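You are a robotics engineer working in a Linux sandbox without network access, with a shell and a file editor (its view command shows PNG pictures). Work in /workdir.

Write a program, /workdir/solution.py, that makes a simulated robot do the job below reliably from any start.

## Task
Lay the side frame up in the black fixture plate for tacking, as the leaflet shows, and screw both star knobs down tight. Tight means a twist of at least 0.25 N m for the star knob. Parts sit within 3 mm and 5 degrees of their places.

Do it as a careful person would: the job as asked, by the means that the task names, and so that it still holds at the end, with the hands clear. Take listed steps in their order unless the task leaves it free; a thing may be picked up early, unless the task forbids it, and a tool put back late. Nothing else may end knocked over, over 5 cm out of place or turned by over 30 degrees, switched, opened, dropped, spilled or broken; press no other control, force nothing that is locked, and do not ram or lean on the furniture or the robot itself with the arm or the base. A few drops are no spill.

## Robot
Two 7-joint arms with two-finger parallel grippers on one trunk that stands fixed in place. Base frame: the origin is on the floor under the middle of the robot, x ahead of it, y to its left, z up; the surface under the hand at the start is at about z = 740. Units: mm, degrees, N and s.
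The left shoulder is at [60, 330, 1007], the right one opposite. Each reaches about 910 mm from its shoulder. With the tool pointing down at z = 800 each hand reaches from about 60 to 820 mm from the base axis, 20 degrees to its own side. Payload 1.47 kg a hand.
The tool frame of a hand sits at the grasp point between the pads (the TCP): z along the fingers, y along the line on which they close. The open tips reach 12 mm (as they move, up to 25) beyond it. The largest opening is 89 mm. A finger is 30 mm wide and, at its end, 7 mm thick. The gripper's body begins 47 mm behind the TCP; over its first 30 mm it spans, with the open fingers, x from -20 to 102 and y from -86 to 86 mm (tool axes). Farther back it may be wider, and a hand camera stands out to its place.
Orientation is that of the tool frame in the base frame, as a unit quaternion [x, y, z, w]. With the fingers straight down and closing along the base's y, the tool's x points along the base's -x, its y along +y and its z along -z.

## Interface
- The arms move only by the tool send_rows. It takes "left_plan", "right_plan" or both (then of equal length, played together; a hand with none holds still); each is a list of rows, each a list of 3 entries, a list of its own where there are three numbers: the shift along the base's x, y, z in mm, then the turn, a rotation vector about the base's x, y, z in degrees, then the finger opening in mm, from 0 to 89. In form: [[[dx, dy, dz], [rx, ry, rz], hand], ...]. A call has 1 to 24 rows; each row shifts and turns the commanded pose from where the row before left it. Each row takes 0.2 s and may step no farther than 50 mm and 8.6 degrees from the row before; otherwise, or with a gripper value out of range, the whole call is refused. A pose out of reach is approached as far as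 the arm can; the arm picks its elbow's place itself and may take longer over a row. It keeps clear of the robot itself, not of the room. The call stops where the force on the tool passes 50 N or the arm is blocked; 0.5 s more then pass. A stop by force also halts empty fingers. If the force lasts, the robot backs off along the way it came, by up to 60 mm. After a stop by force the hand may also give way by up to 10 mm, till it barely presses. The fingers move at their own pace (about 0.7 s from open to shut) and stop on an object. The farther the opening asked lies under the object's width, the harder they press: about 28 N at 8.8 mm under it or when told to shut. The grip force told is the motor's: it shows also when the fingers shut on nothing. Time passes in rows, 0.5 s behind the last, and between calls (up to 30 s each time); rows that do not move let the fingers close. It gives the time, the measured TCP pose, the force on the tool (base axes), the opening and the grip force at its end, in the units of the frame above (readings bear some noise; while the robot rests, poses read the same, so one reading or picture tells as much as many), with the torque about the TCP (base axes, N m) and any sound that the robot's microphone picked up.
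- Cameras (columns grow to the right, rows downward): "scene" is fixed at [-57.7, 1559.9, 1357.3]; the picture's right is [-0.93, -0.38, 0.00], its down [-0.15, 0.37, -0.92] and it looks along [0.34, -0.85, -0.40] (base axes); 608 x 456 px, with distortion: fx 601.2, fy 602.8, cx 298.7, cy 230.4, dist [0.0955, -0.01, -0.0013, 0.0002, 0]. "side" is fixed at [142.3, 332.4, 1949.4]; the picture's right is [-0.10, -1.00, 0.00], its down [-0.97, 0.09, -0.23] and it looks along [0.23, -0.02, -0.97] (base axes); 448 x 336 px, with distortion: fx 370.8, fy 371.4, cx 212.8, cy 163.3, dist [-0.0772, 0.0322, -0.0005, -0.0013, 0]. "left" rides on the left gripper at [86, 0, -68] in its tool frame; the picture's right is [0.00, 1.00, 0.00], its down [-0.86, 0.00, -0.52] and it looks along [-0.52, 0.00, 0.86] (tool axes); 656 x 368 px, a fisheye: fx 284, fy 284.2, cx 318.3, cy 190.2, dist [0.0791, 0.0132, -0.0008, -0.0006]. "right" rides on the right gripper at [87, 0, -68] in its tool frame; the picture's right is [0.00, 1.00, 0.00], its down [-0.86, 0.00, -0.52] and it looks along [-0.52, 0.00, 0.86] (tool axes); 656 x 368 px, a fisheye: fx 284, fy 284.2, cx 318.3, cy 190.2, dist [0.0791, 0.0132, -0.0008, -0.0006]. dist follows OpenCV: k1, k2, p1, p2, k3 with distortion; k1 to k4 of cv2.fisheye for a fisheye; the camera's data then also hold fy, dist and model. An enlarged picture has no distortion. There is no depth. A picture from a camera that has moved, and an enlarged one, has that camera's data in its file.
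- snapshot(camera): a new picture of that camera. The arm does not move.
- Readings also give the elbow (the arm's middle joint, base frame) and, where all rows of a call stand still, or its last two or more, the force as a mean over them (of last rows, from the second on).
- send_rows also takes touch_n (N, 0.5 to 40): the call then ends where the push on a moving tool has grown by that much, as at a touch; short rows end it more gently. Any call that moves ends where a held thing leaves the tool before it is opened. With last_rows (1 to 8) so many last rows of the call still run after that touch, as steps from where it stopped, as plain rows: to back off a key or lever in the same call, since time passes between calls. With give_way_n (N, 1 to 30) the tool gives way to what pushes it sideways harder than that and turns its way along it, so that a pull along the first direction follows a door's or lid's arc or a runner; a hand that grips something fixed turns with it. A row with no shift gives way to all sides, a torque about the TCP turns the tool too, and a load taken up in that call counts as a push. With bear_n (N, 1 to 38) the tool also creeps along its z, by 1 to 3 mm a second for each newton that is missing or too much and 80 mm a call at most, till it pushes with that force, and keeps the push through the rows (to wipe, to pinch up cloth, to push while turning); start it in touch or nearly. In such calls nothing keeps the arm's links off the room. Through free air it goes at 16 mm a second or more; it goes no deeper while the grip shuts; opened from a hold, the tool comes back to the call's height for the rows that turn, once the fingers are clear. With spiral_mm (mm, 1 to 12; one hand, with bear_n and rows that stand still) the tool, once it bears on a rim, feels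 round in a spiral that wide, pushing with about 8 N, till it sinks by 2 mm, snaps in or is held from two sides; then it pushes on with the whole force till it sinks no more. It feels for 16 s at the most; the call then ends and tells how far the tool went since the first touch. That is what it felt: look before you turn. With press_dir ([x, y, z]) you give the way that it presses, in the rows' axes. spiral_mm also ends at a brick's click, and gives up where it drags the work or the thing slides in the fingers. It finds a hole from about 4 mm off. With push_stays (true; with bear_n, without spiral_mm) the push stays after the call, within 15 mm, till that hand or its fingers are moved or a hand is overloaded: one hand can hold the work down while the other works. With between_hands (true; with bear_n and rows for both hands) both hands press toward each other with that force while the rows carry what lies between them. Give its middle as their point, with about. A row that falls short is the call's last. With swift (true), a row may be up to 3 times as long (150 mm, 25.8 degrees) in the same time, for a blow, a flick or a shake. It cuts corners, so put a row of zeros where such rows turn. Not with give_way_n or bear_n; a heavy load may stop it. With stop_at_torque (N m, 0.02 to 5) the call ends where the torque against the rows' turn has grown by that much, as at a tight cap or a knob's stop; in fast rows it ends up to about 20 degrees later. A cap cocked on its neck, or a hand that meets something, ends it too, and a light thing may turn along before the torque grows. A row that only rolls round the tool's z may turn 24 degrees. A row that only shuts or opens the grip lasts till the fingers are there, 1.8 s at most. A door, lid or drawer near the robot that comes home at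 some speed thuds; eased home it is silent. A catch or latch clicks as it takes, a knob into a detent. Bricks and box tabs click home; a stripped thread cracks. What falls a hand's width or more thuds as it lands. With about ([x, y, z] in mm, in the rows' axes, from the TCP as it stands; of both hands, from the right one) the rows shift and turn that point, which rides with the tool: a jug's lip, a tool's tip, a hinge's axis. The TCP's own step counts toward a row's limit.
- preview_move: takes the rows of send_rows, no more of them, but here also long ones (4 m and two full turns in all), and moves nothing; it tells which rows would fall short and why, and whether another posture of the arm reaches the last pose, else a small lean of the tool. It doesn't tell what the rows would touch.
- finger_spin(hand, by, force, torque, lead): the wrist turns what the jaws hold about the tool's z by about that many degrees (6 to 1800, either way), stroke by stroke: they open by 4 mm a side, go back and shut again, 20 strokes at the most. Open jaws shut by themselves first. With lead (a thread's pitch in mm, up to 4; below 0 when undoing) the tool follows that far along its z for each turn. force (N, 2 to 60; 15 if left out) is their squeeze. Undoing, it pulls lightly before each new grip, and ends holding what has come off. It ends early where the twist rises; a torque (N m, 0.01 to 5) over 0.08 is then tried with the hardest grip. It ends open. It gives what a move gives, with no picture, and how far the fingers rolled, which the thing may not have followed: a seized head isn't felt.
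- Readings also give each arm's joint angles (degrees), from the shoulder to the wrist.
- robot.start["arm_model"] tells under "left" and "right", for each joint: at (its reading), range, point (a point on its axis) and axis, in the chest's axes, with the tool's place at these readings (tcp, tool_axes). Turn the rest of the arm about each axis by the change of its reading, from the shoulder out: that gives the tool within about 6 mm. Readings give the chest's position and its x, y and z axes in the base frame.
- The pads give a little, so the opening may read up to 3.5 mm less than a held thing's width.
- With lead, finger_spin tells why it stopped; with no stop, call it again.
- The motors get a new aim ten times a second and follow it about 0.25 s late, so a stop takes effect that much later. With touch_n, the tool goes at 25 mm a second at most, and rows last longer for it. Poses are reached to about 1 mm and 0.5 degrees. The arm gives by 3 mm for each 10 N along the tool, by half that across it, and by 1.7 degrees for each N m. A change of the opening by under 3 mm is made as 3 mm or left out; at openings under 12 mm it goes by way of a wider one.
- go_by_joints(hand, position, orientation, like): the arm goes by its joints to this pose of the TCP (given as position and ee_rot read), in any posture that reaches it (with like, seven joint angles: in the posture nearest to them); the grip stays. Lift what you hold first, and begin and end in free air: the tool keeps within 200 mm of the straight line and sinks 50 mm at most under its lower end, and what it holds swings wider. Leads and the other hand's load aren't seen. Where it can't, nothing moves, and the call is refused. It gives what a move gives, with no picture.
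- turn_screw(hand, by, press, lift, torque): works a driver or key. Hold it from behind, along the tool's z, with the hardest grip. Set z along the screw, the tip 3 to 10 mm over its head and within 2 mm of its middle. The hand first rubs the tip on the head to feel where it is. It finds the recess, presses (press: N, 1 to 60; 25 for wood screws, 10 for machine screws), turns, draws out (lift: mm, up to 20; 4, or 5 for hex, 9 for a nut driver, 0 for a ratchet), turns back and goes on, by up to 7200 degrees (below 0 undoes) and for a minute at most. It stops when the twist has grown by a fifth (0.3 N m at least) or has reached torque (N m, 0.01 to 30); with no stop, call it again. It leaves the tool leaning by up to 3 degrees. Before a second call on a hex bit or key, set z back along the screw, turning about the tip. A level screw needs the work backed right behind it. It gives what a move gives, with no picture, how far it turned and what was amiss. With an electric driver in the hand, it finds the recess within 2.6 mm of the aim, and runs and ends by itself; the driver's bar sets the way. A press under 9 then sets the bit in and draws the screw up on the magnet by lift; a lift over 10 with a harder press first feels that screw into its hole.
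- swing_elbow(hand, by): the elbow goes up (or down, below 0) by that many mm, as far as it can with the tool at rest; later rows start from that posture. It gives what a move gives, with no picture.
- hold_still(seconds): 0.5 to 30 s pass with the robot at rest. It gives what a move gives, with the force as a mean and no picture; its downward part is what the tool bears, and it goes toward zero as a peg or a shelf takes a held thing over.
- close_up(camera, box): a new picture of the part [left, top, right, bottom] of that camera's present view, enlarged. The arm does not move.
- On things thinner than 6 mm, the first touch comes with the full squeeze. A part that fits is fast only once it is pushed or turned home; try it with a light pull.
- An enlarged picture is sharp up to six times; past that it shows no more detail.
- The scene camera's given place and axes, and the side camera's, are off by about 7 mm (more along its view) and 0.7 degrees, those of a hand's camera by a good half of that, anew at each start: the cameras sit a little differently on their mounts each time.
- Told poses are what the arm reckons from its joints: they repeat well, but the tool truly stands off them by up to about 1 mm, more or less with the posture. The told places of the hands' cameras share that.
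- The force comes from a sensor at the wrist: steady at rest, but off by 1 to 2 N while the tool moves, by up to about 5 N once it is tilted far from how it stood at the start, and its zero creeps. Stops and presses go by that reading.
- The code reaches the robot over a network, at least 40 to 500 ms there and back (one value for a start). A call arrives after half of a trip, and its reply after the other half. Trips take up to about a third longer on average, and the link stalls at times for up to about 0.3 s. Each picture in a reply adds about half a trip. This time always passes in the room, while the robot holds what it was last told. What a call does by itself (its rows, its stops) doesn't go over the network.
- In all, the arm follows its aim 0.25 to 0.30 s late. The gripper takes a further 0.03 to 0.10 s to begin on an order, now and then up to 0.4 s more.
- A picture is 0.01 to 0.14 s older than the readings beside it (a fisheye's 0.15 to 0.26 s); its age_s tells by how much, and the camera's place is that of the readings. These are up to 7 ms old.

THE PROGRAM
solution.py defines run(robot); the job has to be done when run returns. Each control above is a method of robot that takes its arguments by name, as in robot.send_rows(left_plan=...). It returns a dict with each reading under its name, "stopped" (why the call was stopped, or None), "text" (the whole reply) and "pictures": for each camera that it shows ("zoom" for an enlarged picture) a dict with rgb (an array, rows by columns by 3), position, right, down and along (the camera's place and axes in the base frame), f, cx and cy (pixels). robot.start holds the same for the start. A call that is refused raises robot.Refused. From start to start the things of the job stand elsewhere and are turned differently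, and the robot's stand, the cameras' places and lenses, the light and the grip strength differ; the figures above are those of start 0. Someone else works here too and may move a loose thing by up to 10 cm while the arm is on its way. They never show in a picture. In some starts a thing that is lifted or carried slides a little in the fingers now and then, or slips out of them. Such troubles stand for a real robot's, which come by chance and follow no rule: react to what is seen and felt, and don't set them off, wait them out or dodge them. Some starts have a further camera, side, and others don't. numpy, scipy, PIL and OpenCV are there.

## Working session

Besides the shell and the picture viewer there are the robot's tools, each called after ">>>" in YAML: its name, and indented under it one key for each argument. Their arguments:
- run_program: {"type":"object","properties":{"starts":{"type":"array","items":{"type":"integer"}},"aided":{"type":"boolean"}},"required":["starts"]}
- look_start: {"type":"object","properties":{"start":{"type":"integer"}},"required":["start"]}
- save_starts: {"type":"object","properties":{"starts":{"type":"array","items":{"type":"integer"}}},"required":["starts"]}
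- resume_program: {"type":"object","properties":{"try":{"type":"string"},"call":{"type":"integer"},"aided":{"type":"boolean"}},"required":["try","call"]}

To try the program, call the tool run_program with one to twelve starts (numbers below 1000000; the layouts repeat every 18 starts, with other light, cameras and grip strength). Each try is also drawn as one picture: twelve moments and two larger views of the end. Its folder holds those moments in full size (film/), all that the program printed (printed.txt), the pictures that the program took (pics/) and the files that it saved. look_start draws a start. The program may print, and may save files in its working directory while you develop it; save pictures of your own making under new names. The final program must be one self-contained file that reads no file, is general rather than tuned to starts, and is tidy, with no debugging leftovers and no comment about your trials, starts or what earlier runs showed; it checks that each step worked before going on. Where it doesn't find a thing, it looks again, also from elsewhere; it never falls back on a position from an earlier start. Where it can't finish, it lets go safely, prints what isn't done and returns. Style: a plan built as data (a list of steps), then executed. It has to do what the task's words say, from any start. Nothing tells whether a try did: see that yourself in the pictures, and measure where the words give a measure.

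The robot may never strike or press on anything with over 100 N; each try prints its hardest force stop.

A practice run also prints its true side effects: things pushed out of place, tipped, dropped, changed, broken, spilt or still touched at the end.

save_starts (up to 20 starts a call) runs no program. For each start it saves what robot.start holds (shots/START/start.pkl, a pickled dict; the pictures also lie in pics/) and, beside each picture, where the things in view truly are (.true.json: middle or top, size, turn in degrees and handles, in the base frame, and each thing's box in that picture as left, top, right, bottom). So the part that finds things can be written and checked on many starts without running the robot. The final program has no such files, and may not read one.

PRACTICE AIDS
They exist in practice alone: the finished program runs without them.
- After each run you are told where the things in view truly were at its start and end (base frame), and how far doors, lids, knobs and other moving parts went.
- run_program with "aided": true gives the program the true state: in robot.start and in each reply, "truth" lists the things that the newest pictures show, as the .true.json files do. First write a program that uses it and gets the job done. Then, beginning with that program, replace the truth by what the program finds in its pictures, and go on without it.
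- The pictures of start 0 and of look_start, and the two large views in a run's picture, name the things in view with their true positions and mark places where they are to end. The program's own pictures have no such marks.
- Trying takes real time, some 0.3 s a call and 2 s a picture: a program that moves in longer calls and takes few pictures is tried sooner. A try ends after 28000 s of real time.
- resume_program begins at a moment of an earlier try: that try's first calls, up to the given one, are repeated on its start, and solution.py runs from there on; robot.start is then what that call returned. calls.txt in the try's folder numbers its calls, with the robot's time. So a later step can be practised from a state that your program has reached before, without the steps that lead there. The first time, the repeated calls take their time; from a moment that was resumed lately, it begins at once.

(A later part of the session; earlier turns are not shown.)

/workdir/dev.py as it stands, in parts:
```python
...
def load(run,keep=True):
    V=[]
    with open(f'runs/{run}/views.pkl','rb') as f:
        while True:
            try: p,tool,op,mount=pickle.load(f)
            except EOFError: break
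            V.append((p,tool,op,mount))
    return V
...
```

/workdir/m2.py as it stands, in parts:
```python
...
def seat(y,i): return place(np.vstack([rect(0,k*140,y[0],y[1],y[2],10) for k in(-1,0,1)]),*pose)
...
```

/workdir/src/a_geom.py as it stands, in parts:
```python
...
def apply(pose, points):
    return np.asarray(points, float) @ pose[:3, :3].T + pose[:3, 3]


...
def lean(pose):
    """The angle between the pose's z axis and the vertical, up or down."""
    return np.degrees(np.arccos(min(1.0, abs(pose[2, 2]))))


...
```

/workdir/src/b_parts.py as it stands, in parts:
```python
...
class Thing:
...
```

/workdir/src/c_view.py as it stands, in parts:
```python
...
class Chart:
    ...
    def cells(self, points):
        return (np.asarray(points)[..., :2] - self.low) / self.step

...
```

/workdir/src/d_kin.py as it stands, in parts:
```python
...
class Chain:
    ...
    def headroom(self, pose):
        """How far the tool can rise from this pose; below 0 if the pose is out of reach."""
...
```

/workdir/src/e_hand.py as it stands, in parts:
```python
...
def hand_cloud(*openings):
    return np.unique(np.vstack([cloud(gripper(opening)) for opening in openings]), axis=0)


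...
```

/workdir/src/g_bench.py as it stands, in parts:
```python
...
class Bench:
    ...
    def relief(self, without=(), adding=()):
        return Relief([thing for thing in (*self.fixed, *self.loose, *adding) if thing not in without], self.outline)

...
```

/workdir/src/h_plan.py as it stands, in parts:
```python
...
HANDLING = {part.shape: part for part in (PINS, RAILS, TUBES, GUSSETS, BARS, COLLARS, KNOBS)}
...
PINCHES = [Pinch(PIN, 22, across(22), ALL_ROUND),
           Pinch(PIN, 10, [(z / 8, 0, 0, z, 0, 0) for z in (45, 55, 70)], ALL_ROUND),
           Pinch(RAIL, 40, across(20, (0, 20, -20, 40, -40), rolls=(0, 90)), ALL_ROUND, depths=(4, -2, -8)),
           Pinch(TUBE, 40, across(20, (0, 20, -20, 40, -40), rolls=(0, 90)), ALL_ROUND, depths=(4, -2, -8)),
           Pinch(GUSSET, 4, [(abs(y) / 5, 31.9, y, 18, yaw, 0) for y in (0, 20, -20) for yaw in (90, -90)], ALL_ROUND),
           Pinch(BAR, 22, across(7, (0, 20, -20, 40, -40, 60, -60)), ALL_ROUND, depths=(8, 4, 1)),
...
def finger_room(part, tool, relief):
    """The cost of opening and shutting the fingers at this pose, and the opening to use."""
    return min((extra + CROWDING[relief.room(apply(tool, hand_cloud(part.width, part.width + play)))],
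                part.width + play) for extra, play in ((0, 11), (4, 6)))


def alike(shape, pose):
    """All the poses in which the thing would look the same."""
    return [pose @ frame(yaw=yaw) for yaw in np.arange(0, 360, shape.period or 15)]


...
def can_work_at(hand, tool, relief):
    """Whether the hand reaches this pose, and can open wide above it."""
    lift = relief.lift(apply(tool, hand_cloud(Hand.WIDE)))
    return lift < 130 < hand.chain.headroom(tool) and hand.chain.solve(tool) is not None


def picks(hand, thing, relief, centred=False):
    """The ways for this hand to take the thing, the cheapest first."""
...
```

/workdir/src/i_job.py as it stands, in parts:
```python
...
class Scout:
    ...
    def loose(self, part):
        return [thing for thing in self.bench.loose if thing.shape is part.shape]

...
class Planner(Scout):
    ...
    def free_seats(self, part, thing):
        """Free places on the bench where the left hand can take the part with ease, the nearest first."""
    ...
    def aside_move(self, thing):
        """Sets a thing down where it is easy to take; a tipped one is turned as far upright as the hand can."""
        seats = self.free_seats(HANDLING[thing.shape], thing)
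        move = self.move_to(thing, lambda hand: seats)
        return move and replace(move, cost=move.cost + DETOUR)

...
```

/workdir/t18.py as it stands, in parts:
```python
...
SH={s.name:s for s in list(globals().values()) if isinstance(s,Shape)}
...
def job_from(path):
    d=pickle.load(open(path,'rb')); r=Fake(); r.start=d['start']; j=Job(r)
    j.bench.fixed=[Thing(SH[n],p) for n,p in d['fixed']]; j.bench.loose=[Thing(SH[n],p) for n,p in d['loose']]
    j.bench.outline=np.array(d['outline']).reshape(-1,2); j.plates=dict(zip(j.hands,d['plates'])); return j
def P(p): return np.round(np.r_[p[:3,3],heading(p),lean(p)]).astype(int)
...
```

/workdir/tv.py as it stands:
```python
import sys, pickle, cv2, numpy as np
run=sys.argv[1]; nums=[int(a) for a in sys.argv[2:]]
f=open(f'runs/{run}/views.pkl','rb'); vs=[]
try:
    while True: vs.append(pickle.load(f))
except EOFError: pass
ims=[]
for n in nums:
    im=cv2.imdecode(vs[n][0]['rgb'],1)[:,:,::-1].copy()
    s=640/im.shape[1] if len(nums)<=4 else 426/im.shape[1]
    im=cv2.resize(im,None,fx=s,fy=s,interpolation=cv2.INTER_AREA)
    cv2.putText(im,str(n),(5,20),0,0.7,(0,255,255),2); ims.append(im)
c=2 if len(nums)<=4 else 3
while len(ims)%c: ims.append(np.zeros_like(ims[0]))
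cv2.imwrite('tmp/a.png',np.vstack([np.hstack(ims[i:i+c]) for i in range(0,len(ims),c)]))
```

View /workdir/tmp/a.png

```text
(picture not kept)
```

```bash
cd /workdir && cat src/c_view.py
```

```text
# ---------------------------------------------------------------- pictures

EYE = frame(86, 0, -68)
GREEN = np.array([80.0, 125.0, 100.0])


def fingertip(opening):
    """How far the tips reach beyond the TCP."""
    return np.interp(opening, [0, 20, 40, 60, 75, 89], [24.5, 25.2, 24, 21, 17, 12])


def gripper(opening):
    """The hand as boxes in the tool frame: fingers, links and body, then four that its camera cannot see."""
    tip, half = fingertip(opening), opening / 2
    steps = [(30, 7, 0, 9), (30, 13, 9, 40), (30, 18, 40, 48)]
    steps += [(30 if k < 2 else 16, 18 + (34 - opening / 9) * (k + 1) / 4, 48 + (4 + opening / 21) * k, 90)
              for k in range(4)]
    boxes = [prism(oblong(wide, thick, 0, side * (half + thick / 2)), tip - back, tip - front)
             for side in (1, -1) for wide, thick, front, back in steps]
    return boxes + [prism(oblong(60, 104, 5), -120, -47),
                    prism(oblong(30, 50, 83), -100, -64), prism(oblong(76, 50, 73), -110, -76),
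                    prism(oblong(30, 70, -42), -120, -80), prism(oblong(100, 100), -290, -120)]


def ramp(value, low, high):
    return np.clip((value - low) / (high - low), 0, 1)


def sample(image, pixels):
    pixels = pixels.astype(np.float32)
    return cv2.remap(image, pixels[..., 0], pixels[..., 1], cv2.INTER_LINEAR)


class View:
    """An enlarged picture of a hand camera, with the place that it was taken from."""

    def __init__(self, picture, tool, opening, mount):
        self.rgb = picture["rgb"].astype(np.float32)
        self.focal, self.centre = picture["f"], np.array([picture["cx"], picture["cy"]])
        self.told = frame(*picture["position"])
        axes = np.transpose([picture["right"], picture["down"], picture["along"]])
        self.told[:3, :3] = Rotation.from_matrix(axes).as_matrix()
        self.tool, self.opening = tool, opening
        self.tone = cv2.GaussianBlur(16 * np.sqrt(self.rgb + 4), (0, 0), 0.8)
        self.remount(mount)

    def remount(self, mount):
        """Applies the error of the camera's seat on the hand, and masks the hand out."""
        self.pose = self.mounted(mount)
        clear = np.pad(np.ones(np.subtract(self.rgb.shape[:2], 8), np.float32), 4)
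        for box in gripper(self.opening)[:-4]:
            self.paint(clear, apply(self.tool, np.c_[box[:, :2], np.maximum(box[:, 2], -70)]), 0)
        self.clear = clear

    def mounted(self, mount):
        eye = self.tool @ EYE
        return eye @ nudge(mount) @ inverse(eye) @ self.told

    def project(self, points, pose=None):
        pose = self.pose if pose is None else pose
        local = (points - pose[:3, 3]) @ pose[:3, :3]
        return local[..., :2] / np.maximum(local[..., 2:], 5) * self.focal + self.centre

    def paint(self, image, points, value):
        cv2.fillConvexPoly(image, cv2.convexHull(self.project(points).astype(np.int32)), value)

    def scale(self, pose):
        """Pixels to the millimetre at this pose."""
        return self.focal / np.linalg.norm(pose[:3, 3] - self.pose[:3, 3])

    def trace(self, edges):
        """The edges' pixels, their normals in the picture, and which of them are in sight."""
        pixels = self.project(edges[:, 0])
        along = unit(self.project(edges[:, 0] + 0.1 * edges[:, 1]) - pixels)
        shown = in_sight(edges, self.pose[:3, 3]) & (sample(self.clear, pixels[None])[0] > 0.9)
        return pixels, along[:, ::-1] * [1, -1], shown

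    def match(self, edges, reach):
        """The pixels to which the edges snap within reach, their normals, and which were found."""
        pixels, normals, shown = self.trace(edges)
        steps = np.arange(-reach - 1, reach + 1.1, 0.5)
        lines = pixels[:, None] + steps[:, None] * normals[:, None]
        profile = sum(sample(self.tone, lines + k * normals[:, None, ::-1] * [1, -1]) for k in (-1.5, 0, 1.5))
        slope, steps = np.linalg.norm(profile[:, 2:] - profile[:, :-2], axis=2) / 3, steps[1:-1]
        best = np.argmax((slope * np.exp(-0.5 * (steps / reach) ** 2))[:, 1:-1], axis=1) + 1
        before, peak, after = (slope[np.arange(len(best)), best + k] for k in (-1, 0, 1))
        found = shown & (peak >= before) & (peak >= after) & (peak > 5)
        offset = steps[best] + 0.25 * found * (before - after) / np.minimum(before - 2 * peak + after, -1e-6)
        return pixels + offset[:, None] * normals, normals, found

    def contrast(self, edges, poses):
        """How well the edges lie on the picture's own, for each of many poses."""
        pixels = self.project(apply_each(poses, edges[:, 0]))
        _, normals, shown = self.trace(moved(poses[len(poses) // 2], edges))
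        slope = np.linalg.norm(sample(self.tone, pixels + 1.5 * normals)
                               - sample(self.tone, pixels - 1.5 * normals), axis=2)
        return np.sum(slope / (slope + 30) * (sample(self.clear, pixels) > 0.9) * shown, axis=1)

    @cached_property
    def colours(self):
        """Soft masks of the colours, after balancing the picture on the green bench."""
        rgb = cv2.GaussianBlur(self.rgb, (0, 0), 0.8) + 6
        r, g, b = np.moveaxis(rgb, 2, 0)
        glare = ramp(np.minimum(r, g), 235, 255)
        bench = (g > 1.22 * r) & (g > 1.04 * b) & (b > 0.8 * r) & (g > 45)
        if bench.mean() > 0.02:
            tint = GREEN / np.median(rgb[bench], axis=0)
            rgb = rgb * (tint + (tint[1] - tint) * ramp(rgb.min(axis=2, keepdims=True), 215, 250))
        r, g, b = np.moveaxis(np.log(rgb), 2, 0)
        r, b = r - g, b - g
        grey = ramp(r, -0.30, -0.18) * ramp(r, 0.28, 0.18) * ramp(b, -0.40, -0.28) * ramp(b, 0.32, 0.2)
        return {"metal": grey * ramp(np.exp(g), 85, 125),
                "red": ramp(r, 0.2, 0.36) * ramp(np.exp(g + r), 40, 60) * ramp(b, -0.5, -0.3),
                "yellow": ramp(b - 0.3 * glare, -0.35, -0.6) * ramp(r, -0.3, -0.15) * ramp(np.exp(g), 50, 80),
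                "dark": ramp(np.exp(g), 85, 60) * ramp(r, -0.28, -0.16) * ramp(r, 0.3, 0.2),
                "blue": ramp(b, 0.25, 0.45),
                "green": ramp(r, -0.22, -0.32) * ramp(b, 0.1, -0.02),
                "lit": ramp(np.exp(g), 45, 75),
                "glare": glare}


def fit(views, edges, pose, spread, about=None):
    """Moves a pose till its edges lie on the pictures' edges.

    spread tells how far it may shift along and turn about the axes of the frame
    about (its own, if none is given).
    """
    about = pose if about is None else about
    spread, back = np.array(spread, float), inverse(about) @ pose
    free = np.flatnonzero(spread)
    arm = np.linalg.norm(moved(back, edges)[:, 0], axis=1).mean()
    counts = np.minimum(spread * np.repeat([1, np.radians(arm)], 3) * views[0].scale(pose) // 2.5, 9).astype(int)
    grid = np.array(list(product(*(np.arange(-n, n + 1) * s / max(n, 1) for n, s in zip(counts, spread)))))
    score = sum(view.contrast(edges, about @ nudge(grid) @ back) for view in views)
    six = grid[np.argmax(score * (1 - 0.03 * np.sum((grid[:, free] / spread[free]) ** 2, axis=1)))]

    def posed(values):
        six[free] = values
        return about @ nudge(six) @ back

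    def misses(values, matches):
        points = apply(posed(values), edges[:, 0])
        return np.concatenate([values / spread[free]] + [
            np.sum((view.project(points) - pixels) * normals, axis=1)[found]
            for view, (pixels, normals, found) in zip(views, matches)])

    values = six[free]
    for reach in (4, 2.5, 2):
        matches = [view.match(moved(posed(values), edges), reach) for view in views]
        values = least_squares(misses, values, args=(matches,), loss="cauchy", f_scale=reach / 4, max_nfev=12).x
    return posed(values)


def support(views, edges, pose):
    """The share of the edges in sight that the pictures bear out, and the share that is in sight."""
    edges = moved(pose, edges)
    shown = np.array([view.trace(edges)[2] for view in views])
    borne = []
    for view in views:
        pixels, _, found = view.match(edges, 3)
        misses = np.linalg.norm(pixels - view.project(edges[:, 0]), axis=1)
        borne.append(found & (misses < max(1.2, 0.65 * view.scale(pose))))
    return np.sum(borne) / max(shown.sum(), 1), shown.any(axis=0).mean()


class Chart:
    """A level grid over a part of the bench; rows run along x, columns along y."""

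    def __init__(self, low, high, step=1.5):
        self.low, self.step = np.array(low, float), step
        self.size = tuple(np.ceil((high - self.low) / step).astype(int))

    def cells(self, points):
        return (np.asarray(points)[..., :2] - self.low) / self.step

    def paint(self, image, points, value):
        outline = cv2.convexHull(np.round(16 * self.cells(points)[:, ::-1]).astype(np.int32))
        return cv2.fillConvexPoly(image, outline, float(value), cv2.LINE_8, 4)

    def picture(self, views, colour, z):
        """The colour's mask as all views together show it at this height, and where they show anything."""
        points = np.dstack([*(np.indices(self.size) * self.step + self.low[:, None, None]), np.full(self.size, z)])
        total, weight = np.zeros((2, *self.size), np.float32)
        for view in views:
            pixels, eye = view.project(points), view.pose[:3, 3]
            steep = (eye[2] - z) / np.linalg.norm(points - eye, axis=2)
            share = sample(view.clear, pixels) * steep ** 8
            if colour != "metal":
                share *= 1 - 0.95 * sample(view.colours["glare"], pixels)
            total += share * sample(view.colours[colour], pixels)
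            weight += share
        return total / np.maximum(weight, 1e-6), weight > 1e-3


def stencil(shape, yaw, step):
    """Weights that give the mean over the shape's faces less the mean over a band round them."""
    half = np.ceil((np.linalg.norm(np.vstack(shape.faces), axis=1).max() + 8) / step) * step
    chart = Chart([-half] * 2, np.full(2, half + step / 2), step / 3)
    inside = np.zeros(np.add(chart.size, 1), np.float32)
    for face in shape.faces:
        outline = face @ frame(yaw=yaw)[:2, :2].T + step / 3
        inside = np.abs(inside - chart.paint(np.zeros_like(inside), outline, 1))
    outside = cv2.distanceTransform((inside == 0).astype(np.uint8), cv2.DIST_L2, 3) * step / 3
    band = ((outside > 1) & (outside < 6)).astype(np.float32)
    count = int(round(2 * half / step)) + 1
    weights = cv2.resize(inside / inside.sum() - band / band.sum(), (count, count), interpolation=cv2.INTER_AREA)
    return 2 * weights / np.abs(weights).sum()


def candidates(views, shape, chart, base, taken):
    """Poses at which the views show the shape's colour in its outline, best first."""
    mask, _ = chart.picture(views, shape.colour, base + shape.level)
    for outline in taken:
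        chart.paint(mask, outline, 0)
    turns = wrap(np.arange(0, shape.period, np.degrees(7 / shape.radius)), shape.period) if shape.period > 60 else [0]
    best, best_turn = np.full((2, *chart.size), -1, np.float32)
    for turn in turns:
        score = cv2.filter2D(mask, -1, stencil(shape, turn, chart.step), borderType=cv2.BORDER_CONSTANT)
        best_turn[score > best] = turn
        best = np.maximum(best, score)
    peaks = np.argwhere((best == ndimage.maximum_filter(best, 13)) & (best > 0.3))
    return sorted(((float(best[i, j]), frame(*(chart.low + chart.step * np.array([i, j])), base, best_turn[i, j]))
                   for i, j in peaks), key=lambda peak: -peak[0])


def calibrate(views, plate):
    """The plate's pose, and the error of the camera's seat that makes all views of it agree."""
    def posed(values):
        return plate @ frame(values[0], values[1], 0, values[2])

    def misses(values, matches):
        points = apply(posed(values), PLATE.edges[:, 0])
        return np.concatenate([values[3:] / [6, 6, 6, 0.6, 0.6, 0.6]] + [
            np.sum((view.project(points, view.mounted(values[3:])) - pixels) * normals, axis=1)[found]
            for view, (pixels, normals, found) in zip(views, matches)])

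    values = np.zeros(9)
    for spread, reach in ((16, 8), (12, 6), (6, 4), (3, 3), (1, 2)):
        poses = [fit([view], PLATE.edges, posed(values), [spread, spread, 0, 0, 0, spread / 8]) for view in views]
        poses = [fit([view], PLATE.edges, pose, [2, 2, spread, 0, 0, 0]) for view, pose in zip(views, poses)]
        matches = [view.match(moved(pose, PLATE.edges), reach) for view, pose in zip(views, poses)]
        values = least_squares(misses, values, args=(matches,), loss="cauchy", f_scale=reach / 2.5).x
        for view in views:
            view.remount(values[3:])
    return posed(values), values[3:]


def likeness(view, shape, pose):
    """How much one view shows of the shape's colour inside its outline and not round it."""
    weights = stencil(shape, heading(pose), 1.5)
    half = 0.75 * (len(weights) - 1)
    chart = Chart(pose[:2, 3] - half, pose[:2, 3] + half + 0.75)
    return np.sum(weights * chart.picture([view], shape.colour, pose[2, 3] + shape.level)[0])


def leeway(shape, shift):
    """The spread for a fit of a thing that lies flat and is known to within shift."""
    turn = 0 if not shape.period else 30 if shape.period == 60 else np.degrees(1.3 * shift / shape.radius)
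    return [shift, shift, 0, 0, 0, turn]


def examine(views, shape, pose):
    """The pose as the best of the nearest views shows it, and how sure that is (0 to 1)."""
    def worth(view):
        ray = view.pose[:3, 3] - pose[:3, 3]
        return view.trace(moved(pose, shape.edges))[2].mean() * ray[2] / np.linalg.norm(ray)

    results = []
    for view in sorted(views, key=worth)[-3:]:
        fitted = fit([view], shape.edges, pose, leeway(shape, 5))
        borne, shown = support([view], shape.edges, fitted)
        results.append((borne * min(1, shown / 0.55) * min(1, likeness(view, shape, fitted) / 0.7), fitted))
    return max(results, key=lambda result: result[0])
```

```bash
cd /workdir && cat src/a_geom.py src/d_kin.py; cat t21.py | head -40
```

```text
"""Lays the side frame up in the fixture plate and screws both star knobs down.

The hand cameras survey the bench and are calibrated on the plate. Each part is
then looked at closely, gripped, measured in the fingers over its place, felt
home and checked. The left hand places everything; what it cannot take straight
from above is first set down within its reach. Units: mm, degrees, N.
"""
from contextlib import suppress
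from dataclasses import dataclass, replace
from functools import cached_property, lru_cache
from itertools import islice, product, takewhile

import cv2
import numpy as np
from scipy import ndimage
from scipy.optimize import least_squares
from scipy.spatial import ConvexHull
from scipy.spatial.transform import Rotation

BENCH = 740.0
PLATE_TOP = BENCH + 25.0
FRAME_TOP = BENCH + 73.0
THREAD_PITCH = 1.5


class Trouble(Exception):
    """A step did not work; it may be tried again."""


class Lost(Trouble):
    """A part is not where it was thought to be, but probably near that pose."""

    def __init__(self, message, where):
        super().__init__(message)
        self.where = where[:3, 3]


# ---------------------------------------------------------------- geometry

def frame(x=0.0, y=0.0, z=0.0, yaw=0.0, pitch=0.0, roll=0.0):
    """A 4 x 4 pose: turned about x, then y, then z, then shifted."""
    pose = np.eye(4)
    if yaw or pitch or roll:
        pose[:3, :3] = Rotation.from_euler("ZYX", [yaw, pitch, roll], degrees=True).as_matrix()
    pose[:3, 3] = x, y, z
    return pose


def nudge(six):
    """The pose given by a shift and a rotation vector, or a pose for each of many."""
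    pose = np.tile(np.eye(4), (*six.shape[:-1], 1, 1))
    pose[..., :3, :3] = Rotation.from_rotvec(six[..., 3:], degrees=True).as_matrix()
    pose[..., :3, 3] = six[..., :3]
    return pose


def unit(vectors):
    return vectors / np.maximum(np.linalg.norm(vectors, axis=-1, keepdims=True), 1e-9)


def turn_of(matrix):
    return Rotation.from_matrix(matrix[:3, :3]).as_rotvec(degrees=True)


def apply(pose, points):
    return np.asarray(points, float) @ pose[:3, :3].T + pose[:3, 3]


def apply_each(poses, points):
    return points @ np.swapaxes(poses[:, :3, :3], 1, 2) + poses[:, None, :3, 3]


def raised(pose, height):
    return frame(z=height) @ pose


def between(start, goal, share):
    step = inverse(start) @ goal
    return start @ nudge(share * np.r_[step[:3, 3], turn_of(step)])


def heading(pose):
    """The turn about the vertical, read from the pose's y axis."""
    return np.degrees(np.arctan2(-pose[0, 1], pose[1, 1]))


def lean(pose):
    """The angle between the pose's z axis and the vertical, up or down."""
    return np.degrees(np.arccos(min(1.0, abs(pose[2, 2]))))


def wrap(angle, period=360.0):
    return (angle + period / 2) % period - period / 2


def apart(a, b):
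    """The level distance between two poses."""
    return np.linalg.norm(a[:2, 3] - b[:2, 3])


def within(outline, point):
    """How far the point lies inside the outline."""
    return cv2.pointPolygonTest(outline.astype(np.float32), (float(point[0]), float(point[1])), True)


def distance(a, b):
    """How far two poses differ, with a degree counted as two millimetres."""
    return np.linalg.norm(np.r_[a[:3, 3] - b[:3, 3], 2 * turn_of(inverse(a) @ b)])


inverse = np.linalg.inv
UP = np.array([0, 0, 1.0])
DOWN = frame(pitch=180)


def pointing_down(x, y, z, yaw, tilt=0.0):
    """A tool pose; a positive tilt lifts the camera and turns its view downward."""
    return frame(x, y, z, yaw) @ DOWN @ frame(pitch=tilt)

# ---------------------------------------------------------------- arms

class Chain:
    """An arm's kinematics, solved with the elbow straight up."""
    WRIST = np.array([0, 0, -247.0])
    NEAREST, FARTHEST = 212.0, 722.0

    def __init__(self, start, side):
        model = start["arm_model"][side]
        chest = frame(*start["chest position"])
        self.at = np.array(model["at"])
        self.points = apply(chest, model["point"])
        self.axes = np.array(model["axis"]) / np.linalg.norm(model["axis"], axis=1)[:, None]
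        self.limits = np.array(model["range"]) + [[10, -10], [5, -5], [10, -10], [33, -9],
                                                  [60, -60], [105, -50], [17, -17]]
        self.tool = frame(*apply(chest, model["tcp"]))
        self.tool[:3, :3] = Rotation.from_matrix(np.transpose(model["tool_axes"])).as_matrix()
        self.shoulder = self.points[0]
        self.sense = 1 if side == "left" else -1

    def forward(self, joints):
        """The tool's pose and the Jacobian (mm and radians)."""
        turns = Rotation.from_rotvec(self.axes * (joints - self.at)[:, None], degrees=True).as_matrix()
        rot, shift, axes, points = np.eye(3), np.zeros(3), [], []
        for turn, axis, point in zip(turns, self.axes, self.points):
            axes.append(rot @ axis)
            points.append(rot @ point + shift)
            rot = rot @ turn
            shift = points[-1] - rot @ point
        pose = frame(*(rot @ self.tool[:3, 3] + shift))
        pose[:3, :3] = rot @ self.tool[:3, :3]
        return pose, np.c_[np.cross(axes, pose[:3, 3] - points), axes].T

    def polar(self, point):
        """Bearing and level distance from the shoulder."""
        x, y = point[:2] - self.shoulder[:2]
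        return np.degrees(np.arctan2(y, x)), np.hypot(x, y)

    def around(self, bearing, radius):
        return self.shoulder[:2] + radius * frame(yaw=bearing)[:2, 0]

    def roll_for(self, pose):
        """About the last joint's angle at this pose."""
        return wrap(self.sense * (heading(pose) - self.polar(apply(pose, self.WRIST))[0]) - 180)

    def headroom(self, pose):
        """How far the tool can rise from this pose; below 0 if the pose is out of reach."""
        wrist = apply(pose, self.WRIST)
        radius = self.polar(wrist)[1]
        if not self.NEAREST <= radius <= self.FARTHEST:
            return -1
        height, span = wrist[2] - self.shoulder[2], np.sqrt(self.FARTHEST ** 2 - radius ** 2)
        return span - height if height > -span else -1

    def solve(self, pose):
        """Joint angles that reach the pose well within their ranges, or None."""
        if self.headroom(pose) < 0:
            return None
        joints = np.array([-self.sense * self.polar(apply(pose, self.WRIST))[0], 0, 0, 110, 0, 60, self.roll_for(pose)])
        free = [0, 1, 3, 4, 5, 6]
        scale = np.array([1, 1, 1, 300, 300, 300.0])
        for _ in range(25):
            now, jacobian = self.forward(joints)
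            error = np.r_[pose[:3, 3] - now[:3, 3], np.radians(turn_of(pose @ inverse(now)))] * scale
            if np.linalg.norm(error) < 0.5:
                within = (joints >= self.limits[:, 0]) & (joints <= self.limits[:, 1])
                return joints if within.all() else None
            jacobian = jacobian[:, free] * scale[:, None]
            step = np.degrees(np.linalg.solve(jacobian.T @ jacobian + 50 * np.eye(6), jacobian.T @ error))
            joints[free] += step * min(1, 25 / max(np.abs(step).max(), 1e-9))
        return None

    def arc(self, start, goal, roll, pull, step):
        """Poses that take the wrist round the shoulder, turning the way the last joint allows."""
        ends = np.array([self.polar(apply(pose, self.WRIST)) for pose in (start, goal)])
        swing, stretch = ends[1] - ends[0]
        expected = swing + self.sense * (self.roll_for(goal) - roll)
        yaw = expected + wrap(heading(goal) - heading(start) - expected)
        tip = turn_of(inverse(frame(yaw=yaw) @ start) @ goal)
        length = np.linalg.norm([np.radians(swing) * ends[:, 1].max(), abs(stretch) + np.pi * abs(pull),
                                 goal[2, 3] - start[2, 3], 4 * np.linalg.norm(tip), 5.9 * yaw])
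        poses = []
        for t in np.linspace(0, 1, int(length / step) + 2):
            pose = frame(yaw=yaw * t) @ start @ nudge(np.r_[0, 0, 0, tip * t])
            wrist = self.around(*ends[0] + [swing * t, stretch * t - pull * np.sin(np.pi * t)])
            pose[:2, 3] += wrist - apply(pose, self.WRIST)[:2]
            pose[2, 3] = start[2, 3] + (goal[2, 3] - start[2, 3]) * t
            poses.append(pose)
        return poses


exec(open('/workdir/dev.py').read())
def height(self,points):
    if not hasattr(self,'core'): self.core=cv2.erode(self.layers[...,0].copy(),np.ones((5,5),np.uint8))
    return self.core[tuple(np.moveaxis(np.clip(np.round(self.chart.cells(points)).astype(int),0,np.subtract(self.chart.size,1)),-1,0))]
Relief.height=height
SH={s.name:s for s in list(globals().values()) if isinstance(s,Shape)}
def sil(shape,p,v): return shape.contours[shape.silhouette(apply(inverse(p),v.pose[None,:3,3]))[1]]
def case(run,nums,shape,centre,nsteps,drop):
    d=pickle.load(open(f'runs/{run}/bench.pkl','rb')); V=load(run); views=[mk(V[n]) for n in nums]
    things=[Thing(SH[n],p) for n,p in d['fixed']]+[Thing(s.part.shape,d['plates'][0]@s.place) for s in PLAN[:nsteps]]
    done={s.part.shape for s in PLAN[:nsteps+1]}
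    things+=[Thing(SH[n],p) for n,p in d['loose'] if SH[n] not in done and n not in drop]
    masks=[strangeness(v,things,np.reshape(d['outline'],(-1,2)),shape.tints[0]) for v in views]
    t=time.time(); poses=find_tipped(views,masks,shape,Relief(things),centre); print(time.time()-t)
    for p in poses:
        print(apply(p,shape.middle),p[:3,2],np.ravel(outline_match(views,masks,shape,p[None],1.5)),np.array([support([v],sil(shape,p,v),p)[0] for v in views]))
    q=poses[0]
    a=[draw(v,[(sil(shape,q,v),q)],3,320) for v in views]
    b=[cv2.resize(cv2.cvtColor(np.nan_to_num(m*255,nan=90).astype(np.uint8),cv2.COLOR_GRAY2BGR),(320,320)) for m in masks]
    return np.vstack([np.hstack(a),np.hstack(b)])
if __name__=='__main__':
    a=case('017_start2',[99,100,101,103],KNOB,[283,128],17,[])
    b=case('016_start5',[38,39,40,40],PIN,[410,7],3,[])
    cv2.imwrite('tmp/a.png',np.vstack([a,b]))
```

```bash
cd /workdir && cat > t22.py <<'E'
# offline: plan the recovery of a fallen thing recorded in fallen.pkl
__n=__name__; __name__='x'
exec(open('/workdir/t18.py').read())
__name__=__n
def fallen(run):
    out=[]
    with open(f'runs/{run}/fallen.pkl','rb') as f:
        while True:
            try: out.append(pickle.load(f))
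            except EOFError: return out
def state(run,k):
    name,nums,centre,things,outline,pose,s,tr=fallen(run)[k]
    j=job_from(f'runs/{run}/bench.pkl')
    th=[Thing(SH[n],p) for n,p in things]
    j.bench.loose=[t for t in th if t.shape in HANDLING and abs(t.pose[2,3]-740)<1]
    j.bench.fixed=[t for t in th if t not in j.bench.loose]
    return j,Thing(SH[name],pose,tipped=True)
if __name__=='__main__':
    j,t=state(sys.argv[1],int(sys.argv[2])); j.bench.loose.append(t)
    print(t.pose)
    for part in PINCHES: print(part.shape.name,len(part.grips))
    rel=j.bench.relief(without=[t])
    for h in j.hands:
        t0=time.time(); ms=list(islice(picks(h,t,rel),5)); print(h.side,len(ms),time.time()-t0)
        for m in ms: print(round(m.cost,1),P(t.pose@m.reach),m.opening,round(lean(m.seat)),P(m.seat@m.grip))
    print(len(j.free_seats(HANDLING[t.shape],t)))
    m=j.aside_move(t); print(m and (m.cost,P(t.pose@m.reach),P(m.seat@m.grip)))
E
python t22.py 018_start8 0; python t22.py 018_start3 1;  python tv.py 018_start8 25 26 27 28
```

```text
[[  0.13  -0.09   0.99 514.79]
 [ -0.96  -0.28   0.1  116.13]
 [  0.27  -0.96  -0.12 778.93]
 [  0.     0.     0.     1.  ]]
pin 79
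pin 203
rail 262
cross tube 786
gusset 154
clamp bar 290
clamp bar 264
collar 23
star knob 99
left 0 0.5069491863250732
right 0 0.2045154571533203
200
None
[[   0.49   -0.09   -0.87  396.35]
 [   0.87    0.01    0.49 -249.44]
 [  -0.03   -1.      0.08  757.19]
 [   0.      0.      0.      1.  ]]
pin 79
pin 203
rail 262
cross tube 786
gusset 154
clamp bar 290
clamp bar 264
collar 23
star knob 99
left 0 0.0033767223358154297
right 0 0.003003358840942383
200
None
```

View /workdir/tmp/a.png

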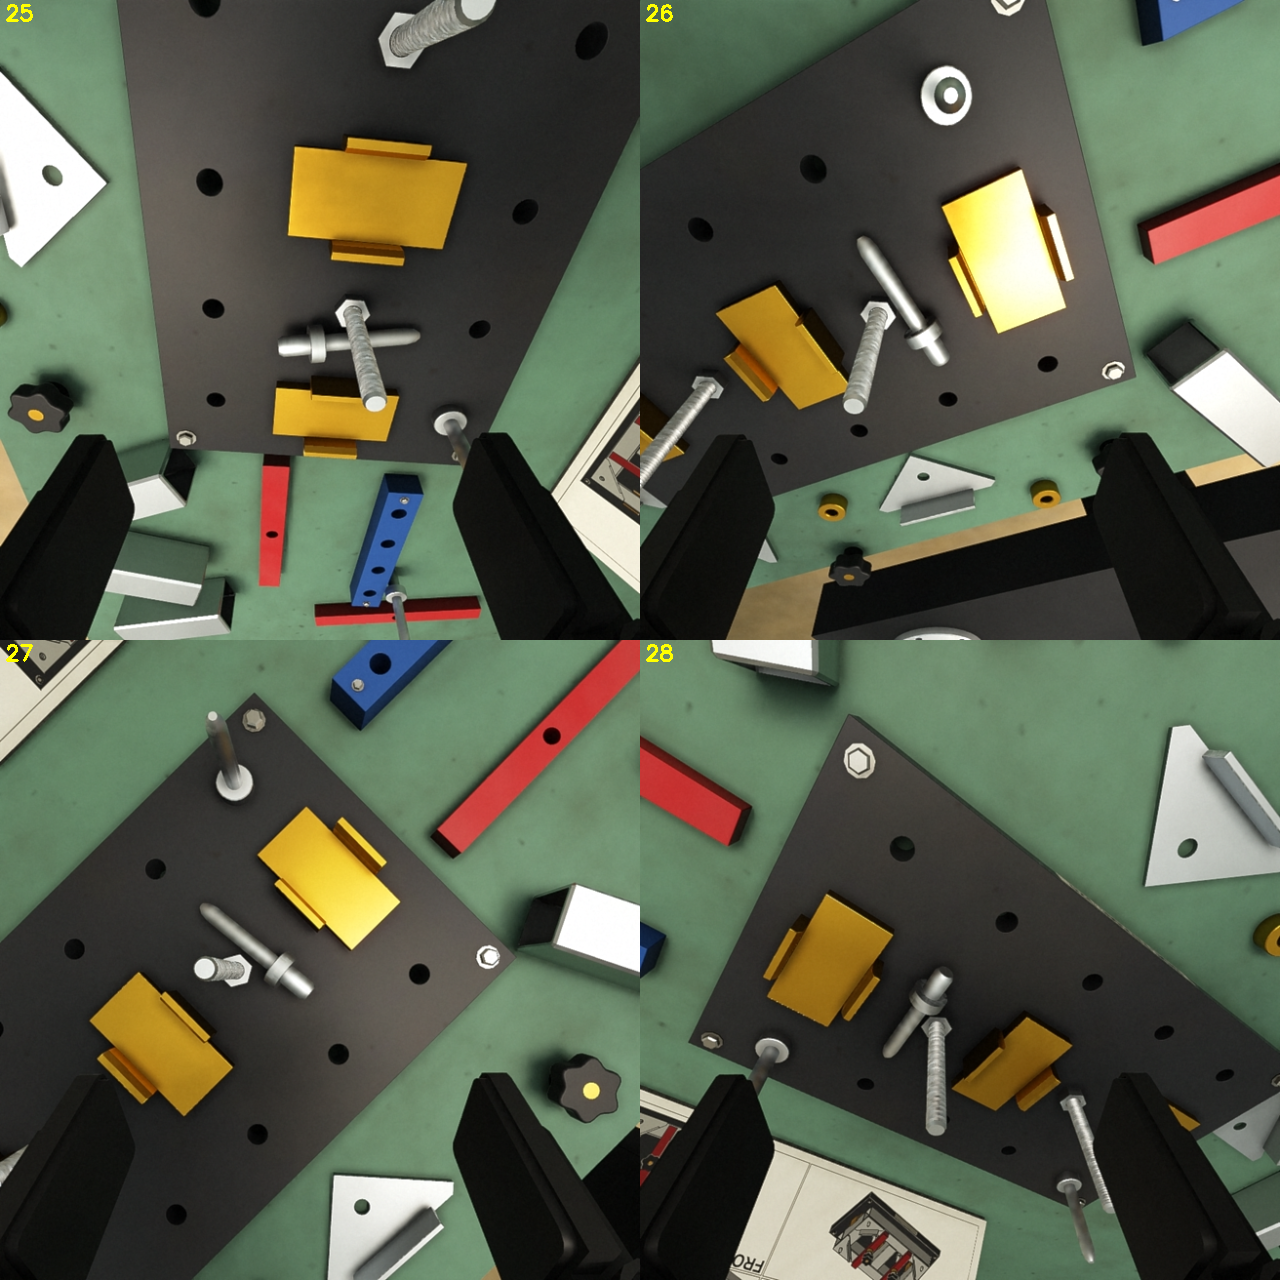

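```bash
cd /workdir && cat > t23.py <<'E'
__name__='x'
exec(open('/workdir/t22.py').read())
for run,k in (('018_start3',1),('018_start8',0)):
    j,t=state(run,k); rel=j.bench.relief(without=[t])
    from collections import Counter
    c=Counter()
    for part in PINCHES:
        if part.shape is not t.shape: continue
        print(sorted(Counter((round(np.degrees(np.arccos(-g[2,2]))),round(lean(r))) for _,g,r in part.grips).items()))
        for (cost,g,r),turn in product(part.grips,alike(t.shape,np.eye(4))):
            tool=t.pose@turn@g
            a=tool[2,2]<-0.52 and abs(tool[2,1])<0.45
            for h in j.hands:
                b=a and h.chain.headroom(tool)>130
                cr=b and finger_room(part,tool,rel)[0]<np.inf
                c[h.side,bool(a),bool(b),bool(cr),bool(cr and can_work_at(h,tool,rel))]+=1
    print(c)
E
python t23.py
```

```text
[((0, 0), 3), ((10, 0), 6), ((20, 0), 4), ((30, 0), 4), ((40, 0), 4), ((50, 0), 1), ((50, 9), 3), ((50, 20), 2), ((60, 8), 2), ((60, 19), 2), ((60, 30), 2), ((70, 18), 2), ((70, 29), 2), ((70, 40), 2), ((80, 28), 2), ((80, 39), 2), ((80, 50), 2), ((90, 38), 2), ((90, 49), 2), ((90, 60), 2), ((100, 48), 2), ((100, 59), 4), ((110, 58), 3), ((110, 69), 3), ((120, 68), 3), ((120, 79), 3), ((130, 78), 3), ((130, 89), 3), ((140, 81), 3), ((140, 88), 3), ((150, 71), 3), ((150, 82), 3), ((160, 61), 3), ((160, 72), 3), ((170, 51), 3), ((170, 62), 3)]
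Counter({('left', False, False, False, False): 594, ('right', False, False, False, False): 594})
[((0, 0), 1), ((10, 0), 2), ((20, 0), 4), ((30, 0), 4), ((40, 0), 6), ((50, 0), 3), ((50, 9), 3), ((60, 8), 3), ((60, 19), 3), ((70, 18), 3), ((70, 29), 3), ((80, 28), 3), ((80, 39), 3), ((90, 38), 3), ((90, 49), 2), ((100, 48), 2), ((100, 59), 1), ((110, 58), 1), ((110, 80), 1), ((130, 80), 4), ((140, 70), 4), ((140, 81), 2), ((150, 71), 6), ((160, 61), 3), ((160, 72), 3), ((170, 51), 1), ((170, 62), 5)]
[((0, 0), 9), ((10, 0), 18), ((20, 0), 18), ((30, 0), 18), ((40, 0), 18), ((50, 0), 16), ((60, 8), 16), ((70, 18), 16), ((80, 28), 18), ((90, 38), 18), ((100, 48), 12), ((110, 58), 12), ((120, 68), 8), ((120, 79), 3), ((130, 78), 3)]
Counter({('left', False, False, False, False): 6180, ('right', False, False, False, False): 6180, ('left', True, True, False, False): 476, ('right', True, False, False, False): 377, ('right', True, True, False, False): 211, ('left', True, False, False, False): 112})
```

```bash
cd /workdir && cat > t23.py <<'E'
__name__='x'
exec(open('/workdir/t22.py').read())
j,t=state('018_start8',0); rel=j.bench.relief(without=[t]); out=[]
for part in PINCHES:
    if part.shape is not t.shape: continue
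    for (cost,g,r),turn in product(part.grips,alike(t.shape,np.eye(4))):
        tool=t.pose@turn@g
        if tool[2,2]<-0.52 and abs(tool[2,1])<0.2 and j.left.chain.headroom(tool)>130:
            hc=hand_cloud(part.width,part.width+6); pts=apply(tool,hc); d=rel.layers[rel.cells(pts)][:,0]-pts[:,2]
            out.append((d.max(),part.width,P(tool),hc[d.argmax()],pts[d.argmax()]))
for o in sorted(out,key=lambda o:o[0])[:14]: print(*o)
E
python t23.py
```

```text
-0.4446142620003002 10 [ 587  124  792 -174    7] [ 15.   -15.    25.06] [596.83 139.52 765.44]
1.311456794441142 22 [521 117 792   6  43] [15.   18.   25.08] [525.84 135.22 763.69]
1.311456794441142 22 [ 521  117  792 -174   43] [-15.   -18.    25.08] [525.84 135.22 763.69]
1.9990581961698126 10 [590 124 791   6  17] [-15.    15.    25.06] [595.76 139.38 763.  ]
1.9990581961698126 10 [ 590  124  791 -174   17] [ 15.   -15.    25.06] [595.76 139.38 763.  ]
2.6669074158149897 22 [519 117 790   6  53] [15.   18.   25.08] [528.13 135.44 762.33]
2.6669074158151034 22 [ 519  117  790 -174   53] [-15.   -18.    25.08] [528.13 135.44 762.33]
3.5265440852364236 10 [ 586  124  788 -174    7] [ 15.   -15.    25.06] [596.36 139.43 761.47]
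4.217179394781056 10 [594 124 790   6  27] [-15.    15.    25.06] [594.27 139.21 760.78]
4.217179394781056 10 [ 594  124  790 -174   27] [ 15.   -15.    25.06] [594.27 139.21 760.78]
5.82687223470748 10 [589 124 788   6  17] [-15.    15.    25.06] [594.61 139.23 759.17]
5.82687223470748 10 [ 589  124  788 -174   17] [ 15.   -15.    25.06] [594.61 139.23 759.17]
6.092828286611052 10 [587 124 792   6   7] [ 35.   20.8 -47. ] [555.35 141.8  842.91]
6.1423528436369 10 [597 125 788   6  37] [-15.    15.    25.06] [592.43 139.   758.86]
```

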